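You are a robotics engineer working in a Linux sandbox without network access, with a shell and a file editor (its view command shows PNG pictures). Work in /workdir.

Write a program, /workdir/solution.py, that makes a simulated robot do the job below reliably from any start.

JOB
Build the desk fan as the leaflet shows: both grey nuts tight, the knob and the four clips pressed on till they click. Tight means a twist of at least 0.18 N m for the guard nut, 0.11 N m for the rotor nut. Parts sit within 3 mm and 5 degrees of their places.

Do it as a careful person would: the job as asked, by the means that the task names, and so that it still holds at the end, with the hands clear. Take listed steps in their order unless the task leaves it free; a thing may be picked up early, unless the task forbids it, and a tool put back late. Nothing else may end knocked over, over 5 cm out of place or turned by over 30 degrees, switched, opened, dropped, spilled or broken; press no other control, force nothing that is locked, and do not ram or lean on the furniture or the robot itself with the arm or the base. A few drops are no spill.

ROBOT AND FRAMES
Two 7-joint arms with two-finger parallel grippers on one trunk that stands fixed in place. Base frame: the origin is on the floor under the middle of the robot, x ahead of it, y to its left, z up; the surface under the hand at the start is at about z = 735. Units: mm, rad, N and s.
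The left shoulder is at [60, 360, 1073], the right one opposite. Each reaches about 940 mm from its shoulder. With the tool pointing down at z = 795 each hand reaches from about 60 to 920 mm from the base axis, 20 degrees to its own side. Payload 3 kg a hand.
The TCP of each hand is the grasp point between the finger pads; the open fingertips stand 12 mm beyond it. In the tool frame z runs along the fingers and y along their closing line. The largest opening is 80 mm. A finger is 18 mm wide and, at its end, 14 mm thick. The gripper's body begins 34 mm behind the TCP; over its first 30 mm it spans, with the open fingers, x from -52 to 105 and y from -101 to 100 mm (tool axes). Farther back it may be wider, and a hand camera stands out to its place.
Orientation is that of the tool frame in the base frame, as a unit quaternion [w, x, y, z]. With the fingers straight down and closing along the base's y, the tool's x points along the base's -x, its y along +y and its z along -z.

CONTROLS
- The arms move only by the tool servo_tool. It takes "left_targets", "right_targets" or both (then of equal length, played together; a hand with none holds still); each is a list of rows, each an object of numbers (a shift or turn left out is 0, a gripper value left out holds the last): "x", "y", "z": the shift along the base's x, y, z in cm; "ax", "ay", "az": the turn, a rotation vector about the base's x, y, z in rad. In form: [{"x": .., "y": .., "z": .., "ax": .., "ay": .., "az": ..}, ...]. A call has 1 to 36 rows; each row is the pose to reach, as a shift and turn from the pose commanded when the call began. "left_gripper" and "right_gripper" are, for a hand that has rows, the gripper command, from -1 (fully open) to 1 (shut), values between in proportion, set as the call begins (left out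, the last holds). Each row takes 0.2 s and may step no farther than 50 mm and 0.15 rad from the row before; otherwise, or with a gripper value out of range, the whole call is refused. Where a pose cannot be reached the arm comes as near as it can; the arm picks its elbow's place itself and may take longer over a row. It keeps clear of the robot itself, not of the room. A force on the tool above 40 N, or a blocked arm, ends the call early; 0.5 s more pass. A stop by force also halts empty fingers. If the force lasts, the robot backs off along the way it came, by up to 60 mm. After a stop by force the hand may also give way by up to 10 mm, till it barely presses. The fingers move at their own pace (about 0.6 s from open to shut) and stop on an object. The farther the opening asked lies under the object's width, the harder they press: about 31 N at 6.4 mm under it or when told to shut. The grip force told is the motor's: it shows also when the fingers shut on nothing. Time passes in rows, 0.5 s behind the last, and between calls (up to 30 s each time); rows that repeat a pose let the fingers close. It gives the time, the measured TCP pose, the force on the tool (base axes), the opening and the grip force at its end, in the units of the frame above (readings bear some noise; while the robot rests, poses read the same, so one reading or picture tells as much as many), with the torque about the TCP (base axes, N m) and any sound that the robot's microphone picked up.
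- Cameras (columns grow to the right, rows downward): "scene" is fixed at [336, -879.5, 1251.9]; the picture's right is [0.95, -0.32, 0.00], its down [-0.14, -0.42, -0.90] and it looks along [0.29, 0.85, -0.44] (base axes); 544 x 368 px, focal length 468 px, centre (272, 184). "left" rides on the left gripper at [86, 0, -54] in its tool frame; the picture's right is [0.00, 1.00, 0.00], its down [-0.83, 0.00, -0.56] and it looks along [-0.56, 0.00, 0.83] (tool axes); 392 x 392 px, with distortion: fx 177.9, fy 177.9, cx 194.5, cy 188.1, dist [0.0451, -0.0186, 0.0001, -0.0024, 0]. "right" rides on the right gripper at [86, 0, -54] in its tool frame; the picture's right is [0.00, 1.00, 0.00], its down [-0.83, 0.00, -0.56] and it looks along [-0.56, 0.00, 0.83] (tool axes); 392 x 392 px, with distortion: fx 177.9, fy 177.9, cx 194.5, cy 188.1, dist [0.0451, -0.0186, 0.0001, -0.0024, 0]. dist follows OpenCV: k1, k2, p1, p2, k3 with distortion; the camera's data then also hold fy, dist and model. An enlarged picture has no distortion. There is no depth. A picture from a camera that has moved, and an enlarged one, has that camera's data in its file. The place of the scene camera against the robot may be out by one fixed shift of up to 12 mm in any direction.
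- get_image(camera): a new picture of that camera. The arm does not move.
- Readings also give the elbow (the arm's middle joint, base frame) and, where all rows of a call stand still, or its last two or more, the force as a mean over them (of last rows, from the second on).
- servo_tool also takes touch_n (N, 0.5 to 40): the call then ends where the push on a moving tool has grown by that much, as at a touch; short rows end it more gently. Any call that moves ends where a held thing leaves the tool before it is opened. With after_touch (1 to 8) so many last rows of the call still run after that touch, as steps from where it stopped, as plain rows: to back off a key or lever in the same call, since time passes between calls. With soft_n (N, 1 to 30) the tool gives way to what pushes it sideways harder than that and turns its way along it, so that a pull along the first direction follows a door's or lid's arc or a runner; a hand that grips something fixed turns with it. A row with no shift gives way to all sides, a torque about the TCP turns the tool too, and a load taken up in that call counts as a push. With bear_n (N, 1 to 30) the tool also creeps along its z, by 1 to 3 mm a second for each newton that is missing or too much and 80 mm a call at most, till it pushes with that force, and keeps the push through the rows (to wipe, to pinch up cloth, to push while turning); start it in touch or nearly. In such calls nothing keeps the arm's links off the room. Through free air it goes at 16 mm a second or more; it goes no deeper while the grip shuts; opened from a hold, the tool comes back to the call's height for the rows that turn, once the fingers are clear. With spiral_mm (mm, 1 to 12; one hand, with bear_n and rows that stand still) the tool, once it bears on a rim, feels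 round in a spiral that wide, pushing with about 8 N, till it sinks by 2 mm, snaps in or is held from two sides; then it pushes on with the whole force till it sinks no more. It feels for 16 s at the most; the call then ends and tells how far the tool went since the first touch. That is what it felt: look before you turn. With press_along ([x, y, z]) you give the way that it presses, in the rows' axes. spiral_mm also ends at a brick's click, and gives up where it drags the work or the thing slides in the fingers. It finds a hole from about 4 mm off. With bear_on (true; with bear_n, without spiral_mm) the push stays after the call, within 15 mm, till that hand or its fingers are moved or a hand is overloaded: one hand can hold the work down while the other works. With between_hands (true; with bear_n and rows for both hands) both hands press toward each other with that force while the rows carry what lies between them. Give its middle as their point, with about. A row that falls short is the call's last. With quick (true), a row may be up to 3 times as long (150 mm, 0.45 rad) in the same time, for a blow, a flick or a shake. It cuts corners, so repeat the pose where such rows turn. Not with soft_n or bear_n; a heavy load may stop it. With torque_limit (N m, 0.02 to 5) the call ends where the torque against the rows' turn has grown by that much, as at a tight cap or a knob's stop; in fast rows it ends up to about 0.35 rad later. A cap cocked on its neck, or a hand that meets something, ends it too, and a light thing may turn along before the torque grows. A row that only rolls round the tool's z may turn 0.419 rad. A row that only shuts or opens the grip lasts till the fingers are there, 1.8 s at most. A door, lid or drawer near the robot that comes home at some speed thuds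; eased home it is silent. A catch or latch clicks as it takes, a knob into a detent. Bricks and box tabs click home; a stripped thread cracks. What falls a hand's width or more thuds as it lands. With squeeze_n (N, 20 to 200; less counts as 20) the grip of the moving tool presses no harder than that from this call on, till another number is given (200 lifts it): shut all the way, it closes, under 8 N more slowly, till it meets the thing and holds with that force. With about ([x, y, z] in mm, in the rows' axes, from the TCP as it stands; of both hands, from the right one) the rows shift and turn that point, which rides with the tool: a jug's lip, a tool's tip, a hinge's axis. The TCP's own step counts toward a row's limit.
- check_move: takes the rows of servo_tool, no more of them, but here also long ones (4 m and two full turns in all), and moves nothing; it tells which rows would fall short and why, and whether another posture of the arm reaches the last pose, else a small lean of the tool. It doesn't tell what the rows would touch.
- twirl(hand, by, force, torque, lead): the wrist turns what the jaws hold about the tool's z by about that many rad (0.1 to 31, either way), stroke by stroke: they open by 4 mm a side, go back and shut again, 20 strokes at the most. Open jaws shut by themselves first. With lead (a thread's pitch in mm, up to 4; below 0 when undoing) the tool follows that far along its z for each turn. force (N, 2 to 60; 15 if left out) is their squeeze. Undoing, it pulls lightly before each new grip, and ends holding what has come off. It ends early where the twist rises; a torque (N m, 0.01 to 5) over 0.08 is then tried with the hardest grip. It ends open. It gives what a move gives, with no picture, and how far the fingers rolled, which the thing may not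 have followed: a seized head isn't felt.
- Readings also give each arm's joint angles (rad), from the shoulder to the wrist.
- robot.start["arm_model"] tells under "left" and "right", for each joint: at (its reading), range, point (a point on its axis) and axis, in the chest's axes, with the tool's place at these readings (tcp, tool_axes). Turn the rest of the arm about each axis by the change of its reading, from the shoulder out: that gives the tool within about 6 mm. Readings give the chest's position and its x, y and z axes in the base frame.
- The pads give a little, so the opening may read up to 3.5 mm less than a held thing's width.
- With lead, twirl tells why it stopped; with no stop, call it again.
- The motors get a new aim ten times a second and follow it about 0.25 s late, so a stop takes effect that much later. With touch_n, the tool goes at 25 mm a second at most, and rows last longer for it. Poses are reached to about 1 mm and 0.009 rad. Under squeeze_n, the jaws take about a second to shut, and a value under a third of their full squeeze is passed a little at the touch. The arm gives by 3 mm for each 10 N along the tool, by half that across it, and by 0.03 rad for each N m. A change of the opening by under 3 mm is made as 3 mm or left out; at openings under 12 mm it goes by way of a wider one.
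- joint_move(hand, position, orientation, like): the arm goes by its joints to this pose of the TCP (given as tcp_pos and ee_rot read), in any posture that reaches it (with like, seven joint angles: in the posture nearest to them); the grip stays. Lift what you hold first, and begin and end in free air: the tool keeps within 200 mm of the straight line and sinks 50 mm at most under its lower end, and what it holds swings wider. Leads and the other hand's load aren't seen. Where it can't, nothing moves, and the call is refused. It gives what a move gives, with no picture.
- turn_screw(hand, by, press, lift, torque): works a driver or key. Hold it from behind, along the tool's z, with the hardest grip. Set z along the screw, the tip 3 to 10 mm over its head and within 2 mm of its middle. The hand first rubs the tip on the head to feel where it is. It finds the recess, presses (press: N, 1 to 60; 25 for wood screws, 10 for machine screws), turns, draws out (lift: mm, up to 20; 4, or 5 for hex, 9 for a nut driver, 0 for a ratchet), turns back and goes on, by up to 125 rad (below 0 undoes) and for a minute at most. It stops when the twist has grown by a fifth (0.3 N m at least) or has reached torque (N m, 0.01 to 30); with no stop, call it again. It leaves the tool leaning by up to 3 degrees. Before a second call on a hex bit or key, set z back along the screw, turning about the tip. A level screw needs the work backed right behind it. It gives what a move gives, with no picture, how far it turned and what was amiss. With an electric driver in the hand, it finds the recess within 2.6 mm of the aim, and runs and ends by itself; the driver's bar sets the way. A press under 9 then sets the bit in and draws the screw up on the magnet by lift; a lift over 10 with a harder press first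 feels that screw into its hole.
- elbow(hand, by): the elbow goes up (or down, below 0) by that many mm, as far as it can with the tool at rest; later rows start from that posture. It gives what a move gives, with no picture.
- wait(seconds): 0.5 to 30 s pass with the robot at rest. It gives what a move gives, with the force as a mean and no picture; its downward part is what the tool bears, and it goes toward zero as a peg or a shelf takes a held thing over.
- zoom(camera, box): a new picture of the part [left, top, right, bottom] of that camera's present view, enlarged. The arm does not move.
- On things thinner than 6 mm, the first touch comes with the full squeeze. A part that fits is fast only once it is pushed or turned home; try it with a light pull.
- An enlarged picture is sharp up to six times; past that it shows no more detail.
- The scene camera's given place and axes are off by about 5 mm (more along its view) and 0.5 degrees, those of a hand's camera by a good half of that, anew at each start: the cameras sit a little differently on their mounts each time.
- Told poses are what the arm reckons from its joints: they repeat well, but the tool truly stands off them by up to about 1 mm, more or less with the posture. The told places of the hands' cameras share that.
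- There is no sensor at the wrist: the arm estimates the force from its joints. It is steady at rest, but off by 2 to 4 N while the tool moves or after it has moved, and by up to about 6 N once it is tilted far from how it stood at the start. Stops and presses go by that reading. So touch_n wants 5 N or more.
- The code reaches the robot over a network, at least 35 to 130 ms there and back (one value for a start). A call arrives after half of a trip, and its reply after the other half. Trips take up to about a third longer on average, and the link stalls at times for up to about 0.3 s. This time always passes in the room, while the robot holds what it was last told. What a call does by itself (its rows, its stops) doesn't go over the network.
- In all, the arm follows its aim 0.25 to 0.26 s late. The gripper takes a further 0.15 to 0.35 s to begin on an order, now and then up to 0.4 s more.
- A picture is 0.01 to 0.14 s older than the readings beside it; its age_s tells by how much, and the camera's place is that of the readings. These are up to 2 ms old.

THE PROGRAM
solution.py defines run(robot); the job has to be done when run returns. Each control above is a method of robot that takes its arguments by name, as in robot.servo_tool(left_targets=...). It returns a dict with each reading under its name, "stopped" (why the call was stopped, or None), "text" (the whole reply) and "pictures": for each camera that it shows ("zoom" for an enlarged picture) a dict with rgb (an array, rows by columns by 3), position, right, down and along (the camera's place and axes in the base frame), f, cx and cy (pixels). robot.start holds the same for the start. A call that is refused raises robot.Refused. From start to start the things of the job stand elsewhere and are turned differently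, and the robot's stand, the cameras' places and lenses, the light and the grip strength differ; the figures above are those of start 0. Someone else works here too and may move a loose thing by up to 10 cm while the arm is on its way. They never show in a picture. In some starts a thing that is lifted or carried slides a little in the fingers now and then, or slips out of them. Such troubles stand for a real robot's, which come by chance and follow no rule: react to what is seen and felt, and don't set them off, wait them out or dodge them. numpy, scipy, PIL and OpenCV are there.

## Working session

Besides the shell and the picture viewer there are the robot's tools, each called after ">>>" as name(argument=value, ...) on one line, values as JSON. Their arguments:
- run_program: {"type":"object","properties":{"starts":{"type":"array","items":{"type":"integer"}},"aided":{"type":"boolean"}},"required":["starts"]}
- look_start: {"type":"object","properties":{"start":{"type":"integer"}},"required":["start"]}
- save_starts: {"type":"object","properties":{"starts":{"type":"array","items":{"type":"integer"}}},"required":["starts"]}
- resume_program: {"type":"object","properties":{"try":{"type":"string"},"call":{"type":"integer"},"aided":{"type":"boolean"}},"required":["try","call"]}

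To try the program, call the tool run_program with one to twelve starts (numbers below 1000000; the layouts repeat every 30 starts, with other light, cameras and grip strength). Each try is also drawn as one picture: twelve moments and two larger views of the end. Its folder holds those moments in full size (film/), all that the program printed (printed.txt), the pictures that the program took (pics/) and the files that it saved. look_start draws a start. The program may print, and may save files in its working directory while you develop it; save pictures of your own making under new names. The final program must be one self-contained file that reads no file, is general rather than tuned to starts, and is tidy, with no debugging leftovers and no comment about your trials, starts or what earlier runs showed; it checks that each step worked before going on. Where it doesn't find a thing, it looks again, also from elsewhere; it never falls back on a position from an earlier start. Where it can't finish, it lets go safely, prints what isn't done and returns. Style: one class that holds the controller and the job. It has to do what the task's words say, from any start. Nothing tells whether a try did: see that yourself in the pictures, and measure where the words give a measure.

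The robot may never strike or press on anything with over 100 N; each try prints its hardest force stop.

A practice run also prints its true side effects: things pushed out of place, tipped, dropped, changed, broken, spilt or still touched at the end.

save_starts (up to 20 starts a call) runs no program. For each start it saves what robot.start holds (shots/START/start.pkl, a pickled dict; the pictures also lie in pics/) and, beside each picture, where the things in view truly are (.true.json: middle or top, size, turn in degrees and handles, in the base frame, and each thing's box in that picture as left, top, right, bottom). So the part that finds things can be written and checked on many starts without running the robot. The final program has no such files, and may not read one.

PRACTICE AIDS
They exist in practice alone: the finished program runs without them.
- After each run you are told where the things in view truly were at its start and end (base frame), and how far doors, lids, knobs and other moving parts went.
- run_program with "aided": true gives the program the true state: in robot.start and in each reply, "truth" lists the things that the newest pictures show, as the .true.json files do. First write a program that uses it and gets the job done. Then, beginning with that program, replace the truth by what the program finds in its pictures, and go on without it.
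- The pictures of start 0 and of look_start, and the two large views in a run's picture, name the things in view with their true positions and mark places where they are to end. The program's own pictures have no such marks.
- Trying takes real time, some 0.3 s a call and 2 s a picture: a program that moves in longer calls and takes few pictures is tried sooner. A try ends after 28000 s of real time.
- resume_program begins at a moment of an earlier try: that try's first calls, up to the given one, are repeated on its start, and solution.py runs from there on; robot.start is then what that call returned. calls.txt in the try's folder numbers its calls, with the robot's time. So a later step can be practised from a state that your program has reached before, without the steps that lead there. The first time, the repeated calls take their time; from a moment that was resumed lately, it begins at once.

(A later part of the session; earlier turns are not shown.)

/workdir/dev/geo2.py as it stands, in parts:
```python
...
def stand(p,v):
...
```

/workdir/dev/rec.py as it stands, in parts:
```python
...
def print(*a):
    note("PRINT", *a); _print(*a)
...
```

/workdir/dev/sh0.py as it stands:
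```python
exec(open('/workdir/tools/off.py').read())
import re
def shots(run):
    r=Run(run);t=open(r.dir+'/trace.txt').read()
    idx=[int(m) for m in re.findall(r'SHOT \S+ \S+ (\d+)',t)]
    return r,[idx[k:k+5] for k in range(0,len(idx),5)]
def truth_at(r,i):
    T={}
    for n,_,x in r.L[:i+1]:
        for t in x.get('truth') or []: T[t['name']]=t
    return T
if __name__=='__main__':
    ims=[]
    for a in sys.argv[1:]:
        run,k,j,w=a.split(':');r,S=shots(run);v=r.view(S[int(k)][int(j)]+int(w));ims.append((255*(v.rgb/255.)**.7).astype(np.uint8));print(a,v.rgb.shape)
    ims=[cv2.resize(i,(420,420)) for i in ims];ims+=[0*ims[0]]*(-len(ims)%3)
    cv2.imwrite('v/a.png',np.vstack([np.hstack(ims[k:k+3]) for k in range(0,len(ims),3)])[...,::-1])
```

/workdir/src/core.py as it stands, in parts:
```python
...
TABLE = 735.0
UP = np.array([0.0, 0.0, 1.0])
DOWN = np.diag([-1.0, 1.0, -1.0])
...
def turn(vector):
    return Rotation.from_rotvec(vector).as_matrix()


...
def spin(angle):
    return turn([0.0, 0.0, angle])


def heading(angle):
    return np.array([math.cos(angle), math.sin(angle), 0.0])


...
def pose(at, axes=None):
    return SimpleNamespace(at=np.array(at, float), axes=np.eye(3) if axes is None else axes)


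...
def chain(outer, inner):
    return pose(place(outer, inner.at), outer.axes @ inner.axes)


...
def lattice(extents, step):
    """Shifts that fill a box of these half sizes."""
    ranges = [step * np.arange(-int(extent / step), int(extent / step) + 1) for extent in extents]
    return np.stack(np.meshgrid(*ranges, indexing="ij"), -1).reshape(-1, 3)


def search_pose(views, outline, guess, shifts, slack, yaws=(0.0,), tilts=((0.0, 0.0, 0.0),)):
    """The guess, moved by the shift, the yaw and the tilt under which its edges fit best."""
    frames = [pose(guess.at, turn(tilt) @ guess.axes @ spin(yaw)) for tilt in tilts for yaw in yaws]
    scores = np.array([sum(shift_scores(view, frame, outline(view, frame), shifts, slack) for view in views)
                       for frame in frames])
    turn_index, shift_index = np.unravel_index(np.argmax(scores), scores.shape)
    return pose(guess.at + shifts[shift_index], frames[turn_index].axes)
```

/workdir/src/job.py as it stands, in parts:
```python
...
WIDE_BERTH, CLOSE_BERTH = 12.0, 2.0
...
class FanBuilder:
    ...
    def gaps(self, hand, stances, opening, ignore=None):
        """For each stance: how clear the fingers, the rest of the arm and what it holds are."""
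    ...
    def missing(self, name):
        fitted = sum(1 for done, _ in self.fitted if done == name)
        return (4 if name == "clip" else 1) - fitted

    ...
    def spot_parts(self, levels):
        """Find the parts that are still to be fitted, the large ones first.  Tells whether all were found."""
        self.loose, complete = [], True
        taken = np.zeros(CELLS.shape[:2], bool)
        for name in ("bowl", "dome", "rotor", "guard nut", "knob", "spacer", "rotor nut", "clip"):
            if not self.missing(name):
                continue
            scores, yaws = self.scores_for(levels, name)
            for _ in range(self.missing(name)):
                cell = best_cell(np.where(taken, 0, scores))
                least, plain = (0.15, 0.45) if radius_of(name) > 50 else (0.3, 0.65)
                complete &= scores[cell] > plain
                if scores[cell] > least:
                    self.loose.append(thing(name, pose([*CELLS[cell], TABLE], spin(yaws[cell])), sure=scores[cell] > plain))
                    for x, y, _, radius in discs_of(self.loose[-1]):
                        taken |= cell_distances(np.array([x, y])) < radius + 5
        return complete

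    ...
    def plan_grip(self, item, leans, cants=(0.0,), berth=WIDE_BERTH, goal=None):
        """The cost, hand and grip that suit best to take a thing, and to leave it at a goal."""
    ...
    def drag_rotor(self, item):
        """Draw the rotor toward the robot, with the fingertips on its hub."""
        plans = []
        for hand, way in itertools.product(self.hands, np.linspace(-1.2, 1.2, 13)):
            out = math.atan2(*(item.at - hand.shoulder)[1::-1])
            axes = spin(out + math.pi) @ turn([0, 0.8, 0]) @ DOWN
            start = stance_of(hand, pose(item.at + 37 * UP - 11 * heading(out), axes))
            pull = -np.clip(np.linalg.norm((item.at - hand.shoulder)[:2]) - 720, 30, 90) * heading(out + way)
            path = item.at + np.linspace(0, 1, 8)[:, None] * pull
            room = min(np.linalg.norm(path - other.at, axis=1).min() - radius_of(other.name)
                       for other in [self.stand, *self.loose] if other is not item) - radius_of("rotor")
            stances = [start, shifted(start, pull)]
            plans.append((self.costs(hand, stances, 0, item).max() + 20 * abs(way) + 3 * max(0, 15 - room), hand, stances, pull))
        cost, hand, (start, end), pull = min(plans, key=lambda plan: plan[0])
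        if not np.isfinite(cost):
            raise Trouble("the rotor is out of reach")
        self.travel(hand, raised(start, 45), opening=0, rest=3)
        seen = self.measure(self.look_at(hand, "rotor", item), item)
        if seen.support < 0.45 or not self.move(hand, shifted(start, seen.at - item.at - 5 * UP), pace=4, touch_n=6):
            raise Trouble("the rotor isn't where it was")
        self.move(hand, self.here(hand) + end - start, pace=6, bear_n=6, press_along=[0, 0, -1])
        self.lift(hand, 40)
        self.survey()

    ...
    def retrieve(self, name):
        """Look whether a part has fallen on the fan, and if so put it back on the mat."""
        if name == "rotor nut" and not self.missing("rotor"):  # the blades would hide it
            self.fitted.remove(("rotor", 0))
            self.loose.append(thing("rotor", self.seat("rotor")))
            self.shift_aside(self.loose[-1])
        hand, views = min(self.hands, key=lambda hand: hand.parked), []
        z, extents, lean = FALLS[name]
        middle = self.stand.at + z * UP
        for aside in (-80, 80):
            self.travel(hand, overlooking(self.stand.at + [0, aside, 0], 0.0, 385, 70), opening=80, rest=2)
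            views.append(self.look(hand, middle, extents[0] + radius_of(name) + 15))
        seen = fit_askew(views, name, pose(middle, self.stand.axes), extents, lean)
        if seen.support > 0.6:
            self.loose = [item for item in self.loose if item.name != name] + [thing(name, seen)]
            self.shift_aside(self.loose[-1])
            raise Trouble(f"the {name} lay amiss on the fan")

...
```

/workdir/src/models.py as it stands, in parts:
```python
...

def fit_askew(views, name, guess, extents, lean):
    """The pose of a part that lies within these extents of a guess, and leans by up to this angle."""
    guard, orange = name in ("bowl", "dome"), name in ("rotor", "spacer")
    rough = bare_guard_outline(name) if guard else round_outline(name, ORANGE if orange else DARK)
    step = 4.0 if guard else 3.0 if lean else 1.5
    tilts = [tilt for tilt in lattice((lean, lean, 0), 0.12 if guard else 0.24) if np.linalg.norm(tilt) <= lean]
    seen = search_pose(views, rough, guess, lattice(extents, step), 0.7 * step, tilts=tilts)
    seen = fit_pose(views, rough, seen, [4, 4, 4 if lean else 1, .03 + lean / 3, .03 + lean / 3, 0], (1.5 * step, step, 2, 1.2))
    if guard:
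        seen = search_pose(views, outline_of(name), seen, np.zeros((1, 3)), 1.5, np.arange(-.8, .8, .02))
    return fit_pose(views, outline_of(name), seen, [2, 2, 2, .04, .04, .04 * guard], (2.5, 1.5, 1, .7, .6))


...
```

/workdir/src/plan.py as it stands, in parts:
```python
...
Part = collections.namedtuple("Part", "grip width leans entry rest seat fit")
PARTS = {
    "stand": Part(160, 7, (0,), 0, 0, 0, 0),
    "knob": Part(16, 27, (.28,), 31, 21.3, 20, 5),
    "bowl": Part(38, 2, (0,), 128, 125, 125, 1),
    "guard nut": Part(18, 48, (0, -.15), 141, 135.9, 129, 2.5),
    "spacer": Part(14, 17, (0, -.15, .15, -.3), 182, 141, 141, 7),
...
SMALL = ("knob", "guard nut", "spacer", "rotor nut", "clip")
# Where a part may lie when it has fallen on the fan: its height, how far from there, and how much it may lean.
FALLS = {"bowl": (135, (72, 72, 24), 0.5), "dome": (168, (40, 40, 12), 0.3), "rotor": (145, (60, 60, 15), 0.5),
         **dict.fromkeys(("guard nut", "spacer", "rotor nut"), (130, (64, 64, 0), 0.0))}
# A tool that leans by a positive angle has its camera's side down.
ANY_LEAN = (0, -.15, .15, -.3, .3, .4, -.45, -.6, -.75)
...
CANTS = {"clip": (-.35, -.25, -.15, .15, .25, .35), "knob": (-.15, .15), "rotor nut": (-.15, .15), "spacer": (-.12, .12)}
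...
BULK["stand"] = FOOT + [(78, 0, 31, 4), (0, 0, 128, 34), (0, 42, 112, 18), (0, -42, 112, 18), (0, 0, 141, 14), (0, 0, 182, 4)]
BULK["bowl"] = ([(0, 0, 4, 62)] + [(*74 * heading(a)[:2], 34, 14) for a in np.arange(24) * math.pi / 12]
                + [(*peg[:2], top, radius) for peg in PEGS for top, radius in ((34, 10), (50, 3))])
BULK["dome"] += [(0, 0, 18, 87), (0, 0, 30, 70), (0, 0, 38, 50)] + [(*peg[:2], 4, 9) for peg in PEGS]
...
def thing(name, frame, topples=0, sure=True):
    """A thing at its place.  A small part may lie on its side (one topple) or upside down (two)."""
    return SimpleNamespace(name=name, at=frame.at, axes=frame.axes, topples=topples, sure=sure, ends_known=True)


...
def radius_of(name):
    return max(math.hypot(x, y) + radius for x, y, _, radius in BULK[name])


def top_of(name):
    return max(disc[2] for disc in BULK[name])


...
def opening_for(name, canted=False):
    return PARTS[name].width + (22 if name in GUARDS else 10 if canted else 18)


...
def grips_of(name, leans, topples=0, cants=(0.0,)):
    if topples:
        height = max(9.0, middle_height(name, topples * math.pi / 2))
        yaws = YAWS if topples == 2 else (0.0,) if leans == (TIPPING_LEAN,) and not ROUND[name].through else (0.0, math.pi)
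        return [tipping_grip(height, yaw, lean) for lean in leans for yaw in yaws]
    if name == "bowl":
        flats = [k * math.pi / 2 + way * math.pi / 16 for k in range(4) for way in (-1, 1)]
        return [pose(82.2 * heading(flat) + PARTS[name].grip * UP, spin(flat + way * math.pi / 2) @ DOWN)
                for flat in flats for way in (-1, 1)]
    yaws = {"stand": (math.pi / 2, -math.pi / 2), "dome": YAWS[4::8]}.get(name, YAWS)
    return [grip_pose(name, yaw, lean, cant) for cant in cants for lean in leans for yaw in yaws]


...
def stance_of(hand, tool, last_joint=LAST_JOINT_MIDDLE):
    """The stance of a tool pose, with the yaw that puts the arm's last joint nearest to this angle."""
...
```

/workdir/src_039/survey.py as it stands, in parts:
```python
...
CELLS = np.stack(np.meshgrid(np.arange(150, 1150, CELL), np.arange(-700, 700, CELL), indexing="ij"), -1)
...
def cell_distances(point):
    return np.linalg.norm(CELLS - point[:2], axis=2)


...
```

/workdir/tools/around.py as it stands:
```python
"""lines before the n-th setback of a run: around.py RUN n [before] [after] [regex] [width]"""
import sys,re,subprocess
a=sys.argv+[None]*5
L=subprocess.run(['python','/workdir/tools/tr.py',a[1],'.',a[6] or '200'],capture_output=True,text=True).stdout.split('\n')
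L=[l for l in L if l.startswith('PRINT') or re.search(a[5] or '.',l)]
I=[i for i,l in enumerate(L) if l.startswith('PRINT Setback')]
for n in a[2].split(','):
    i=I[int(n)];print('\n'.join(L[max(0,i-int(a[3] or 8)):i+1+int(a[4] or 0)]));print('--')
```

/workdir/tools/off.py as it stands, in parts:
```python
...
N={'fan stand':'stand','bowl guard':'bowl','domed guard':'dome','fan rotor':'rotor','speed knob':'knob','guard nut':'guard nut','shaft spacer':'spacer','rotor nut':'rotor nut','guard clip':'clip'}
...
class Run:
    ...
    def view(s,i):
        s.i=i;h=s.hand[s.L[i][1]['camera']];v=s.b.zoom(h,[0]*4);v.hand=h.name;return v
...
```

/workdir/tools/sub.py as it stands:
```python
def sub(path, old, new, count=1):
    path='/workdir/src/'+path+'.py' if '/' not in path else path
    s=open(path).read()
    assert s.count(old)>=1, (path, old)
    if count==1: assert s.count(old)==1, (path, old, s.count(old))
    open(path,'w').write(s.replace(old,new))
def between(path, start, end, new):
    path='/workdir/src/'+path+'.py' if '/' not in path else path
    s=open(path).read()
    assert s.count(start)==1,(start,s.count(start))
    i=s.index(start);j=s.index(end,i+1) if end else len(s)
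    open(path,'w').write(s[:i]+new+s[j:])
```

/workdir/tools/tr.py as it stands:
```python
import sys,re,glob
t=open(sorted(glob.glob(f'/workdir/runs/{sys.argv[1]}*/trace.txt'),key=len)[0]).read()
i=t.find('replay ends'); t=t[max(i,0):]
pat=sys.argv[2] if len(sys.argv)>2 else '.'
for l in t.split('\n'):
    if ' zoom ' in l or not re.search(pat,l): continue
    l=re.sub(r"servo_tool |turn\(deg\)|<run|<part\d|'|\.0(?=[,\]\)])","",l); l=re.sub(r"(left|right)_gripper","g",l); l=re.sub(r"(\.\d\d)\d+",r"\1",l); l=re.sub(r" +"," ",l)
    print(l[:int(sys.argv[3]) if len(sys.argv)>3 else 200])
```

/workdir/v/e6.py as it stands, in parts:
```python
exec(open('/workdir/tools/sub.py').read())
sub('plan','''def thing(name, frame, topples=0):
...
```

```bash
cd /workdir && python tools/around.py 040_start115 0 0 0 >/dev/null 2>&1; for s in 115 121; do python tools/tr.py 040_start$s "drag_rotor|measure<find rotor|fit[0-9]+ measure<(find|drag)|PRINT|TRUE fan rotor" 150 | sed -E 's/ F \[[^]]*\] M \[[^]]*\]//' | awk '/rotor nut slipped/{f=1} f' | tail -6; echo; done; cat > v/e8.py <<'E'
exec(open('/workdir/tools/sub.py').read())
sub('plan','"bowl": Part(38, 2,','"bowl": Part(46.5, 3,')
sub('plan','''        flats = [k * math.pi / 2 + way * math.pi / 16 for k in range(4) for way in (-1, 1)]
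        return [pose(82.2 * heading(flat) + PARTS[name].grip * UP, spin(flat + way * math.pi / 2) @ DOWN)
                for flat in flats for way in (-1, 1)]
''','''        return [pose(peg + PARTS[name].grip * UP, spin(math.atan2(peg[1], peg[0]) + way * math.pi / 2) @ DOWN)
                for peg in PEGS for way in (-1, 1)]
''')
sub('plan','''BULK["bowl"] = ([(0, 0, 4, 62)] + [(*74 * heading(a)[:2], 34, 14) for a in np.arange(24) * math.pi / 12]
''','''BULK["bowl"] = ([(0, 0, 4, 66)] + [(*81 * heading(a)[:2], 34, 7) for a in np.arange(48) * math.pi / 24]
''')
sub('plan','"rotor": (145, (60, 60, 15), 0.5)','"rotor": (148, (81, 81, 18), 0.5)')
sub('job','''        for hand, way in itertools.product(self.hands, np.linspace(-1.2, 1.2, 13)):
            out = math.atan2(*(item.at - hand.shoulder)[1::-1])
            axes = spin(out + math.pi) @ turn([0, 0.8, 0]) @ DOWN
            start = stance_of(hand, pose(item.at + 37 * UP - 11 * heading(out), axes))
''','''        for hand, lean, way in itertools.product(self.hands, (0.3, 0.45, 0.6, 0.8), np.linspace(-1.2, 1.2, 13)):
            out = math.atan2(*(item.at - hand.shoulder)[1::-1])
            axes = spin(out + math.pi) @ turn([0, lean, 0]) @ DOWN
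            start = stance_of(hand, pose(item.at + top_of("rotor") * UP - 9 * heading(out) - axes @ [-9, 0, 12], axes))
''')
sub('job','''                least, plain = (0.15, 0.45) if radius_of(name) > 50 else (0.3, 0.65)
                complete &= scores[cell] > plain
                if scores[cell] > least:
                    self.loose.append(thing(name, pose([*CELLS[cell], TABLE], spin(yaws[cell])), sure=scores[cell] > plain))
''','''                least, plain = (0.15, 0.45) if radius_of(name) > 50 else (0.3, 0.65)
                sure = scores[cell] > plain and not under_fan[cell]
                complete &= sure
                if scores[cell] > least:
                    self.loose.append(thing(name, pose([*CELLS[cell], TABLE], spin(yaws[cell])), sure=sure))
''')
sub('job','''        taken = np.zeros(CELLS.shape[:2], bool)
''','''        taken = np.zeros(CELLS.shape[:2], bool)
        under_fan = taken.copy() if self.missing("bowl") else cell_distances(self.stand.at) < radius_of("bowl") + 20
''')
sub('models','''def fit_askew(views, name, guess, extents, lean):
    """The pose of a part that lies within these extents of a guess, and leans by up to this angle."""''','''def fit_askew(views, name, guess, extents, lean, clearance=0.0):
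    """The pose of a part that lies within these extents of a guess, but so far clear of it, and leans by up to this angle."""''')
sub('models','''    seen = search_pose(views, rough, guess, lattice(extents, step), 0.7 * step, tilts=tilts)
''','''    shifts = lattice(extents, step)
    seen = search_pose(views, rough, guess, shifts[np.hypot(*shifts.T[:2]) >= clearance], 0.7 * step, tilts=tilts)
''')
sub('plan','''# Where a part may lie when it has fallen on the fan: its height, how far from there, and how much it may lean.
FALLS = {"bowl": (135, (72, 72, 24), 0.5), "dome": (168, (40, 40, 12), 0.3), "rotor": (148, (81, 81, 18), 0.5),
         **dict.fromkeys(("guard nut", "spacer", "rotor nut"), (130, (64, 64, 0), 0.0))}
''','''# Where a part may lie when it has fallen on the fan: its height, how far from the shaft at that height,
# how much it may lean, and how far it is clear of the shaft.
FALLS = {"bowl": (135, (72, 72, 24), 0.5, 0), "dome": (168, (40, 40, 12), 0.3, 0), "rotor": (148, (81, 81, 18), 0.5, 0),
         "guard nut": (130, (64, 64, 0), 0, 34), "spacer": (130, (64, 64, 0), 0, 30), "rotor nut": (130, (64, 64, 0), 0, 35)}
''')
sub('job','z, extents, lean = FALLS[name]','z, extents, *limits = FALLS[name]')
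sub('job','pose(middle, self.stand.axes), extents, lean)','pose(middle, self.stand.axes), extents, *limits)')
E
python v/e8.py; cat > dev/ak1.py <<'E'
__name__='x';exec(open('/workdir/dev/sh0.py').read())
NN={v:k for k,v in N.items()}
for run,name in [('041_start128','rotor nut'),('041_start126','spacer'),('041_start129','guard nut'),('041_start130','spacer')]:
    r=Run(run);b=r.b;t=open(r.dir+'/trace.txt').read();idx=[int(m) for m in re.findall(r'c(\d+) zoom \w+ retrieve',t)]
    T=truth_at(r,idx[-1]);s=T['fan stand'];a=math.radians(s['yaw']-90);sh=np.array(s['centre'])-25*heading(a);sh[2]=TABLE
    z,*rest=FALLS[name]
    for k in range(0,len(idx),2):
        seen=fit_askew([r.view(i) for i in idx[k:k+2]],name,pose(sh+z*UP),*rest);print(run,name,'%.2f'%seen.support,seen.at,T[NN[name]]['centre'],T[NN[name]]['tilt'])
    b.stand=thing('stand',pose(sh,spin(a)));b.fitted=[(n,0) for n in('knob','bowl','guard nut','spacer')[:{'guard nut':2,'spacer':3}.get(name,4)]]
    item=thing(name,seen);b.loose=[item]
    for berth in (WIDE_BERTH,CLOSE_BERTH):
        c,h,g=b.plan_grip(item,ANY_LEAN,(0.0,*CANTS.get(name,())) if berth<5 else (0.,),berth);st=stance_of(h,chain(item,g));print('  ',berth,c,h.name,st,b.gaps(h,st[None],opening_for(name),item)[:2])
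E
python dev/ak1.py
```

```text
c359 t=564.0 l n=2 lift<drag_rotor<take | [777.8, 201.7, 784.9] w 0.0 31.6 | 
c408 t=645.2 l n=21 {g: 1.0} travel<travel<drag_rotor | [767.5, 279.9, 862.3] w 0.0 31.9 | 
c409 t=647.7 l n=9 {g: 1.0} travel<travel<drag_rotor | [864.2, 201.7, 816.4] w 0.0 32.1 | 
 fit059 measure<drag_rotor at [877.03 200.11 734.77] moved [-0.97 0.11 -0.23] [-0. -0. 0.] support 0.58
c411 t=651.3 l n=14 {touch_n: 6} drag_rotor<take<put_on | [867.3, 202.1, 772.2] w 0.0 31.7 | 
PRINT the rotor isnt where it was

PRINT the rotor nut slipped out of the fingers (made)
 TRUE fan rotor [751 262 746] yaw 178 tilt 0
 fit068 measure<find at [822.26 233.84 735.32] moved [-1.24 -0.16 0.32] [ 0. -0. 0.] support 0.15
PRINT the rotor isnt where it was

041_start128 rotor nut 0.54 [401.   -47.18 864.95] [396.0, 38.0, 873.0] 174
041_start128 rotor nut 0.55 [400.92 -47.75 864.99] [396.0, 38.0, 873.0] 174
041_start128 rotor nut 0.38 [442.32  41.82 864.99] [396.0, 38.0, 873.0] 174
041_start128 rotor nut 0.48 [459.85 -62.07 865.03] [396.0, 38.0, 873.0] 174
041_start128 rotor nut 0.48 [460.18 -61.87 864.36] [396.0, 38.0, 873.0] 174
041_start128 rotor nut 0.40 [482.99  37.96 863.17] [396.0, 38.0, 873.0] 174
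041_start128 rotor nut 0.69 [393.98  37.62 868.13] [396.0, 38.0, 873.0] 174
   12.0 inf left [394.19  37.46 883.13   0.01   0.01   0.  ] (array([-5.72]), array([0.16]))
   2.0 45.213181406103224 left [394.19  37.46 883.13   0.01   0.01  -0.98] (array([4.31]), array([7.53]))
041_start126 spacer 0.87 [381.57  38.12 865.51] [381.0, 38.0, 870.0] 174
041_start126 spacer 0.90 [381.63  38.12 865.44] [381.0, 38.0, 870.0] 174
041_start126 spacer 0.91 [381.55  37.99 865.44] [381.0, 38.0, 870.0] 174
041_start126 spacer 0.88 [381.77  38.19 865.08] [381.0, 38.0, 870.0] 174
041_start126 spacer 0.89 [381.69  38.14 865.06] [381.0, 38.0, 870.0] 174
   12.0 inf left [381.77  37.88 879.05   0.02   0.01  -0.  ] (array([-7.17]), array([3.04]))
   2.0 73.45626174853066 left [381.77  37.88 879.05   0.02   0.01  -0.79] (array([2.3]), array([3.25]))
041_start129 guard nut 0.73 [311.44 -22.05 864.56] [311.0, -23.0, 871.0] 177
041_start129 guard nut 0.77 [311.13 -22.2  864.91] [311.0, -23.0, 871.0] 177
041_start129 guard nut 0.72 [311.08 -21.99 865.48] [311.0, -23.0, 871.0] 177
041_start129 guard nut 0.74 [311.13 -21.73 864.96] [311.0, -23.0, 871.0] 177
041_start129 guard nut 0.74 [311.25 -22.   864.66] [311.0, -23.0, 871.0] 177
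   12.0 37.45315286270618 right [310.12 -22.08 882.68  -0.01  -0.13   2.94] (array([2.61]), array([13.66]))
   2.0 37.45315286270618 right [310.12 -22.08 882.68  -0.01  -0.13   2.94] (array([2.61]), array([13.66]))
041_start130 spacer 0.89 [ 326.74 -246.63  864.67] [327.0, -246.0, 869.0] 6
041_start130 spacer 0.91 [ 326.81 -246.41  864.71] [327.0, -246.0, 869.0] 6
041_start130 spacer 0.92 [ 326.93 -246.57  864.38] [327.0, -246.0, 869.0] 6
041_start130 spacer 0.87 [ 326.99 -246.77  863.94] [327.0, -246.0, 869.0] 6
041_start130 spacer 0.92 [ 326.91 -246.6   864.43] [327.0, -246.0, 869.0] 6
   12.0 inf left [ 327.15 -246.36  878.42   -0.02    0.02    0.  ] (array([-5.48]), array([-5.31]))
   2.0 73.7110784954394 left [ 326.65 -247.58  879.16    0.12   -0.04   -1.96] (array([1.02]), array([10.11]))
```

```bash
cd /workdir && ls && wc -l src/*.py && cat mk.sh && cat src/job.py | sed -n 1,330p
```

```text
__pycache__
build.py
dev
mk.sh
pics
runs
shots
solution.py
src
src_033
src_037
src_038
src_039
src_old
start0
tools
v
  249 src/core.py
  129 src/ctl.py
  953 src/job.py
  211 src/models.py
  206 src/plan.py
  127 src/survey.py
 1875 total
#!/bin/sh
cd /workdir; python build.py src/core.py src/models.py src/survey.py src/plan.py src/job.py "$@"
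TIGHT = {"guard nut": 0.18, "rotor nut": 0.11}
BEARING = {"guard nut": (8, 12, 16), "rotor nut": (3, 6, 9)}
TRUNK = np.array([0.0, 0.0, 2000.0, 150.0])
# The table as a disc, lowered so that the hand may come nearer to it than to the things on it.
FLOOR = np.array([0.0, 0.0, TABLE - 10, 5000.0])
WORK_SPOT, HANDY_SPOT = np.array([420.0, 0.0]), np.array([620.0, 200.0])
SURVEYS = ([(400, 200), (580, 200), (760, 200)], [(360, 60), (520, 330), (660, 40), (780, 330)])
SEEK = [(0, 0), (1, 0), (-1, 0), (0, 1), (0, -1), (2, 0), (-2, 0), (1, 1), (-1, -1), (1, -1), (-1, 1), (3, 0), (-3, 0)]
# The least gap for the hand's body: in general, and where there is no choice.
WIDE_BERTH, CLOSE_BERTH = 12.0, 2.0
TRIES = 8


class Trouble(Exception):
    """A step went wrong, and may be tried again."""


class FanBuilder:
    def __init__(self, robot):
        self.robot = robot
        self.now = dict(robot.start)
        self.offered, self.snaps, self.strokes = False, 0, 0
        self.hands = [self.new_hand("left", 1), self.new_hand("right", -1)]
        self.stand = None
        self.loose, self.fitted, self.impostors = [], [], []
        self.room = np.full(CELLS.shape[:2], 1000.0)
        self.leaflet = np.full(CELLS.shape[:2], 1000.0)
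        self.setbacks = 0
        self.random = np.random.default_rng(0)

    def new_hand(self, name, side):
        hand = SimpleNamespace(name=name, side=side, lens=self.robot.start["pictures"][name], holds=None, parked=True,
                               mount=pose(MOUNT_AT, MOUNT_AXES), shoulder=np.array([60.0, side * 360.0, 1073.0]))
        hand.told_mount = within(self.tool(hand), hand.lens["position"])
        return hand

    # Readings and motion

    def call(self, control, **arguments):
        try:
            reply = getattr(self.robot, control)(**arguments)
        except self.robot.Refused as refusal:
            raise Trouble(f"{control} was refused: {refusal}") from refusal
        self.now.update(reply)
        self.snaps += "heard: " in reply["text"] and "snap" in reply["text"]
        return reply

    def reading(self, hand, name):
        return np.array(self.now[f"{hand.name}_{name}"], float)

    def tool(self, hand):
        axes = Rotation.from_quat(np.roll(self.reading(hand, "ee_rot"), -1)).as_matrix()
        return pose(self.reading(hand, "tcp_pos"), axes)

    def here(self, hand):
        return stance_of(hand, self.tool(hand), self.reading(hand, "joint angles")[6])

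    def servo(self, hand, steps, opening=None, **options):
        """Play steps (shift, turn) from where the hand is.  Tells whether a touch ended them."""
        rows = [dict(zip(("x", "y", "z", "ax", "ay", "az"), map(float, (*shift / 10, *twist)))) for shift, twist in steps]
        options[f"{hand.name}_targets"] = rows
        if opening is not None:
            options[f"{hand.name}_gripper"] = float(np.clip(1 - opening / 40, -1, 1))
        reply = self.call("servo_tool", **options)
        stop = reply["stopped"] or ""
        if "left the tool" in stop:
            name, hand.holds = hand.holds.name if hand.holds else "part", None
            raise Trouble(f"the {name} slipped out of the fingers")
        if "out of reach" in reply["text"] or stop and "as much as was asked" not in stop:
            raise Trouble(stop or "a pose was out of reach")
        return bool(stop)

    def move(self, hand, *goals, pace=40.0, rest=1, **options):
        """Take a hand through these stances in straight lines.  Tells whether a touch stopped it."""
        stances = route(self.here(hand), goals, pace)
        stances += stances[-1:] * rest
        while stances:
            start, yaw = self.tool(hand), self.here(hand)[5]
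            count = 1 + len(list(itertools.takewhile(lambda stance: abs(stance[5] - yaw) < 2.8, stances[1:36])))
            tools, stances = [stance_pose(stance) for stance in stances[:count]], stances[count:]
            if self.servo(hand, [(tool.at - start.at, turn_of(tool.axes @ start.axes.T)) for tool in tools], **options):
                return True
        return False

    def stay(self, hand, rows, **options):
        self.servo(hand, [(np.zeros(3), np.zeros(3))] * rows, **options)

    def lift(self, hand, by, **options):
        self.move(hand, raised(self.here(hand), by), **options)

    def roll(self, hand, by, wait=0, sink=0.0, pace=0.4, **options):
        """Turn the upright hand about its axis, after a wait for the fingers."""
        count = max(1, math.ceil(abs(by) / pace))
        shares = [0.0] * wait + [(k + 1) / count for k in range(count)]
        self.servo(hand, [(-sink * share * UP, by * share * UP) for share in shares], **options)

    # Keeping clear of things

    def fan_discs(self):
        return [discs_of(thing(name, self.seat(name, peg))) for name, peg in self.fitted]

    def gaps(self, hand, stances, opening, ignore=None):
        """For each stance: how clear the fingers, the rest of the arm and what it holds are."""
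        things = [item for item in [self.stand, *self.loose] if item and item is not ignore]
        discs = np.vstack([TRUNK, *map(discs_of, things), *self.fan_discs(), FLOOR])
        fingers = least_gap(carried(stances, finger_balls(opening)), discs[:-1], self.leaflet)
        body = np.minimum(least_gap(carried(stances, HAND_BALLS), discs, self.leaflet),
                          least_gap(arm_state(hand, stances).balls, discs[1:], self.leaflet))
        if not hand.holds:
            return fingers, body, np.full(len(stances), np.inf)
        bulk = np.array(BULK[hand.holds.name], float)
        bottoms = np.column_stack([place(hand.holds, bulk[:, :3] * [1, 1, 0]), bulk[:, 3]])
        return fingers, body, least_gap(carried(stances, bottoms), discs[:-1], self.leaflet, flat=True)

    def costs(self, hand, stances, opening, ignore=None, berth=WIDE_BERTH):
        """How awkward each stance is; infinite where the hand can't stand."""
        stances = np.array(stances)
        arm, balls = arm_state(hand, stances), carried(stances, HAND_BALLS)
        fingers, body, _ = self.gaps(hand, stances, opening, ignore)
        beyond = np.maximum(0, 35 - self.room[cell_of(balls)]) * (balls[..., 2] - balls[..., 3] < TABLE + 20)
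        cost = (0.4 * np.maximum(0, 9 - fingers) ** 2 + 0.12 * np.maximum(0, 24 - body) ** 2 + 2 * beyond.max(1)
                + 0.15 * np.maximum(0, np.abs(arm.stretch - 465) - 165) + 2 * np.maximum(0, arm.stretch - 695)
                + 2 * np.maximum(0, np.abs(arm.roll) - 1) ** 2
                + 80 * np.maximum(0, 0.25 - arm.pitch) + 40 * np.linalg.norm(stances[:, 3:5], axis=1)
                + 0.05 * np.maximum(0, -hand.side * stances[:, 1]))
        possible = ((arm.stretch > SHORTEST_STRETCH) & (arm.stretch < LONGEST_STRETCH) & (arm.pitch > LEAST_WRIST_PITCH)
                    & (np.abs(arm.roll) < LAST_JOINT_SWING) & (fingers > 0) & (body > berth))
        return np.where(possible, cost + 4 * self.setbacks * self.random.random(len(cost)), np.inf)

    def way(self, hand, goal, opening):
        """The corners of the lowest clear way to a stance."""
        start, width = self.here(hand), max(opening or 0, float(self.reading(hand, "width")))
        for floor in np.arange(min(start[2], goal[2]), TABLE + 340, 15):
            first, last = raised(start, max(0, floor - start[2])), raised(goal, max(0, floor - goal[2]))
            if np.min(self.gaps(hand, np.array([first, *route(first, [last], 15)]), width)) > 14:
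                return first, last, goal
        return raised(start, TABLE + 325 - start[2]), raised(goal, TABLE + 325 - goal[2]), goal

    def raise_elbow(self, hand):
        """Bring the elbow back over the arm if it has swung out while the hand is upright and high."""
        stance, elbow = self.here(hand), self.reading(hand, "elbow") - hand.shoulder
        swung = abs(np.cross(square_to(stance[:3] - hand.shoulder, UP), elbow)[2]) > 130
        if swung and stance[2] > TABLE + 150 and np.linalg.norm(stance[3:5]) < 0.05:
            with contextlib.suppress(Trouble):
                self.call("elbow", hand=hand.name, by=200)

    def travel(self, hand, goal, opening=None, rest=1):
        """Go to a stance, with the other hand out of the way."""
        for other in self.hands:
            if other is not hand and not other.parked:
                self.park(other)
        hand.parked = False
        self.raise_elbow(hand)
        self.move(hand, *self.way(hand, goal, opening), opening=opening, rest=rest)

    def park(self, hand):
        for other in self.hands:
            other.parked = True
        self.travel(hand, upright([380, hand.side * 590, TABLE + 305], 0.0), rest=0)
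        hand.parked = True

    def first_possible(self, hand, stances, opening):
        possible = np.flatnonzero(np.isfinite(self.costs(hand, stances, opening)))
        if not len(possible):
            raise Trouble("no room for the hand")
        return stances[possible[0]]

    # Pictures

    def zoom(self, hand, box):
        picture = self.call("zoom", camera=hand.name, box=[round(float(v), 1) for v in box])["pictures"]["zoom"]
        told = np.array([picture["right"], picture["down"], picture["along"]], float).T
        axes = Rotation.from_matrix(told @ MOUNT_AXES.T).as_matrix()
        tool = pose(np.array(picture["position"]) - axes @ hand.told_mount, axes)
        view = make_view(picture, chain(tool, hand.mount))
        view.tool = tool
        return view

    def pixel(self, hand, point):
        """Where a point shows in the hand's whole picture, and the pixels to a millimetre there."""
        lens, local = hand.lens, within(chain(self.tool(hand), hand.mount), point)
        depth = max(local[2], 1.0)
        flat = local[:2] / depth
        spread = min(flat @ flat, 2.5)
        bend = 1 + spread * (lens["dist"][0] + spread * lens["dist"][1])
        return np.array([lens["cx"], lens["cy"]]) + lens["f"] * flat * bend, lens["f"] * math.sqrt(1 + spread) / depth

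    def look(self, hand, point, radius):
        """An enlarged view of the ball of this radius round a point."""
        size = hand.lens["rgb"].shape[0]
        pixel, scale = self.pixel(hand, point)
        half = np.clip(radius * scale, 16, size / 2 - 1)
        pixel = np.clip(pixel, half, size - half)
        return self.zoom(hand, [*(pixel - half), *(pixel + half)])

    def look_at(self, hand, name, frame):
        """Views of those marks of a thing that the camera can see."""
        marks = [(place(frame, point), radius) for point, radius in sights_of(name)]
        size = hand.lens["rgb"].shape[0]
        seen = [mark for mark in marks[1:] if np.all(np.abs(self.pixel(hand, mark[0])[0] / size - [0.5, 0.4]) < [0.5, 0.4])]
        return [self.look(hand, point, radius) for point, radius in marks[:1] + seen]

    def finger_views(self, hand, opening):
        self.stay(hand, 5, opening=opening)
        width, views = float(self.reading(hand, "width")), []
        for side in (1, -1):
            view = self.look(hand, place(self.tool(hand), [2, side * (width / 2 + 7), -1]), 22)
            view.at, view.axes, view.edge = MOUNT_AT, MOUNT_AXES, finger_edge(side, width)
            views.append(view)
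        return views

    def calibrate(self, hand):
        """Find how the hand's camera sits on its mount, from where it sees the fingers."""
        views = self.finger_views(hand, 40) + self.finger_views(hand, 80)
        shifts = lattice((8, 8, 14), 1.0) @ MOUNT_AXES.T
        guess = search_pose(views[2:], lambda view, _: view.edge[:56:2], pose([0, 0, 0]), shifts, 0.8)
        seen = fit_pose(views, lambda view, _: view.edge, guess, [3, 3, 3, .004, .004, .004], (1.5, 1, .7, .5, .5))
        hand.mount = chain(inverse(seen), pose(MOUNT_AT, MOUNT_AXES))
        return seen.support > 0.8

    # Finding things

    def survey_views(self, stations):
        views = []
        for hand in self.hands:
            own = []
            for x, y in stations:
                self.travel(hand, upright([x, hand.side * y, TABLE + 325], 0.0), opening=80)
                own += [self.zoom(hand, [left, 0, left + 215, 215]) for left in (0, 177)]
            mat = mat_hue(own)
            for view in own:
                view.tints = tints(view, mat)
            views += own
        return views

    def missing(self, name):
        fitted = sum(1 for done, _ in self.fitted if done == name)
        return (4 if name == "clip" else 1) - fitted

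    def survey(self):
        """Map the table: the fan, the loose parts, the free mat and the leaflet."""
        views = []
        for stations in SURVEYS:
            views += self.survey_views(stations)
            levels = functools.lru_cache(None)(functools.partial(overhead, views))
            self.leaflet = leaflet_distances(views)
            found = self.spot_stand(levels), self.spot_parts(levels)
            self.map_room(mat_cells(levels(6)))
            if all(found):
                return

    def scores_for(self, levels, name):
        """How well a thing fits each cell, and its yaw there; less where it was looked for in vain."""
        scores, yaws = match(levels, name)
        if name == "stand":
            scores[scores < 0.65 * scores.max()] = 0
        for impostor in self.impostors:
            scores[cell_distances(impostor.at) < (25 if name == "stand" else 10)] *= 0.5 if impostor.name == name else 1.0
        return scores, yaws

    def spot_stand(self, levels):
        """Find the stand, or see whether it has moved.  Tells whether it was plain to see."""
        name, least, plain = ("stand", 0.55 if self.fitted else 0.25, 0.5) if self.missing("bowl") else ("fan", 0.12, 0.3)
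        scores, yaws = self.scores_for(levels, name)
        if self.fitted:
            scores[cell_distances(self.stand.at) > 150] = 0
        cell = best_cell(scores)
        at, yaw, moved = np.array([*CELLS[cell], TABLE]), yaws[cell], scores[cell] > least
        if moved and self.stand:
            folds = 2 * math.pi / SYMMETRY[name]
            change = wrapped((yaw - yaw_of(self.stand)) * folds) / folds
            moved, yaw = np.linalg.norm(at - self.stand.at) > 6 or abs(change) > 0.1, yaw_of(self.stand) + change
        if moved:
            self.stand = thing("stand", pose(at, spin(yaw)))
        return scores[cell] > plain

    def spot_parts(self, levels):
        """Find the parts that are still to be fitted, the large ones first.  Tells whether all were found."""
        self.loose, complete = [], True
        taken = np.zeros(CELLS.shape[:2], bool)
        under_fan = taken.copy() if self.missing("bowl") else cell_distances(self.stand.at) < radius_of("bowl") + 20
        for name in ("bowl", "dome", "rotor", "guard nut", "knob", "spacer", "rotor nut", "clip"):
            if not self.missing(name):
                continue
            scores, yaws = self.scores_for(levels, name)
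            for _ in range(self.missing(name)):
                cell = best_cell(np.where(taken, 0, scores))
                least, plain = (0.15, 0.45) if radius_of(name) > 50 else (0.3, 0.65)
                sure = scores[cell] > plain and not under_fan[cell]
                complete &= sure
                if scores[cell] > least:
                    self.loose.append(thing(name, pose([*CELLS[cell], TABLE], spin(yaws[cell])), sure=sure))
                    for x, y, _, radius in discs_of(self.loose[-1]):
                        taken |= cell_distances(np.array([x, y])) < radius + 5
        return complete

    def map_room(self, mat):
        """Note for each cell how far it is from the edge of the mat and from all that isn't of the fan."""
        for item in filter(None, [self.stand, *self.loose]):
            mat = mat | (cell_distances(item.at) < radius_of(item.name) + 12)
        self.room = CELL * cv2.distanceTransform(mat.astype(np.uint8), cv2.DIST_L2, 5)

    def free_spots(self, hand, others=(), nearby=False):
        """Handy or nearby places on the mat for the held part, with room to work round it, as choices (cost, pose)."""
        name, topples = hand.holds.name, hand.holds.topples
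        space = 120 if topples else 10 if name in GUARDS else 50
        wanted = chain(self.tool(hand), hand.holds).at if nearby else HANDY_SPOT * [1, hand.side]
        cost = cell_distances(wanted) + 4 * np.maximum(0, radius_of(name) + space - self.room)
        cost += 20 * np.maximum(0, radius_of(name) + min(space, 30) - self.room)
        for item in filter(None, [self.stand, *self.loose, *others]):
            apart, distances = radius_of(name) + radius_of(item.name), cell_distances(item.at)
            cost += 20 * np.maximum(0, apart + 10 - distances) + 3 * np.maximum(0, apart + space + 10 - distances)
            if item.name == "stand":
                cost += 10 * np.maximum(0, elbow_room(name) - distances)
        frames, costs = [], []
        for _ in range(8):
            cell = best_cell(-cost)
            frames += [pose([*CELLS[cell], TABLE], spin(yaw)) for yaw in YAWS]
            costs += [0.1 * cost[cell]] * len(YAWS)
            cost[cell_distances(CELLS[cell]) < 60] = np.inf
        if topples == 1:
            grip = grips_of(name, (TIPPING_LEAN,), 1)[0]
            costs += np.min([self.costs(other, [stance_of(other, chain(frame, grip)) for frame in frames], opening_for(name))
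                             for other in self.hands], axis=0, initial=200)
        return list(zip(costs, frames))

    def work_spot(self):
        """A place for the stand that both hands reach well, with as few parts near it as may be."""
        away = cell_distances(WORK_SPOT)
        cost = away + 4 * np.maximum(0, away - 80) + 20 * np.maximum(0, radius_of("stand") + 8 - self.room)
```

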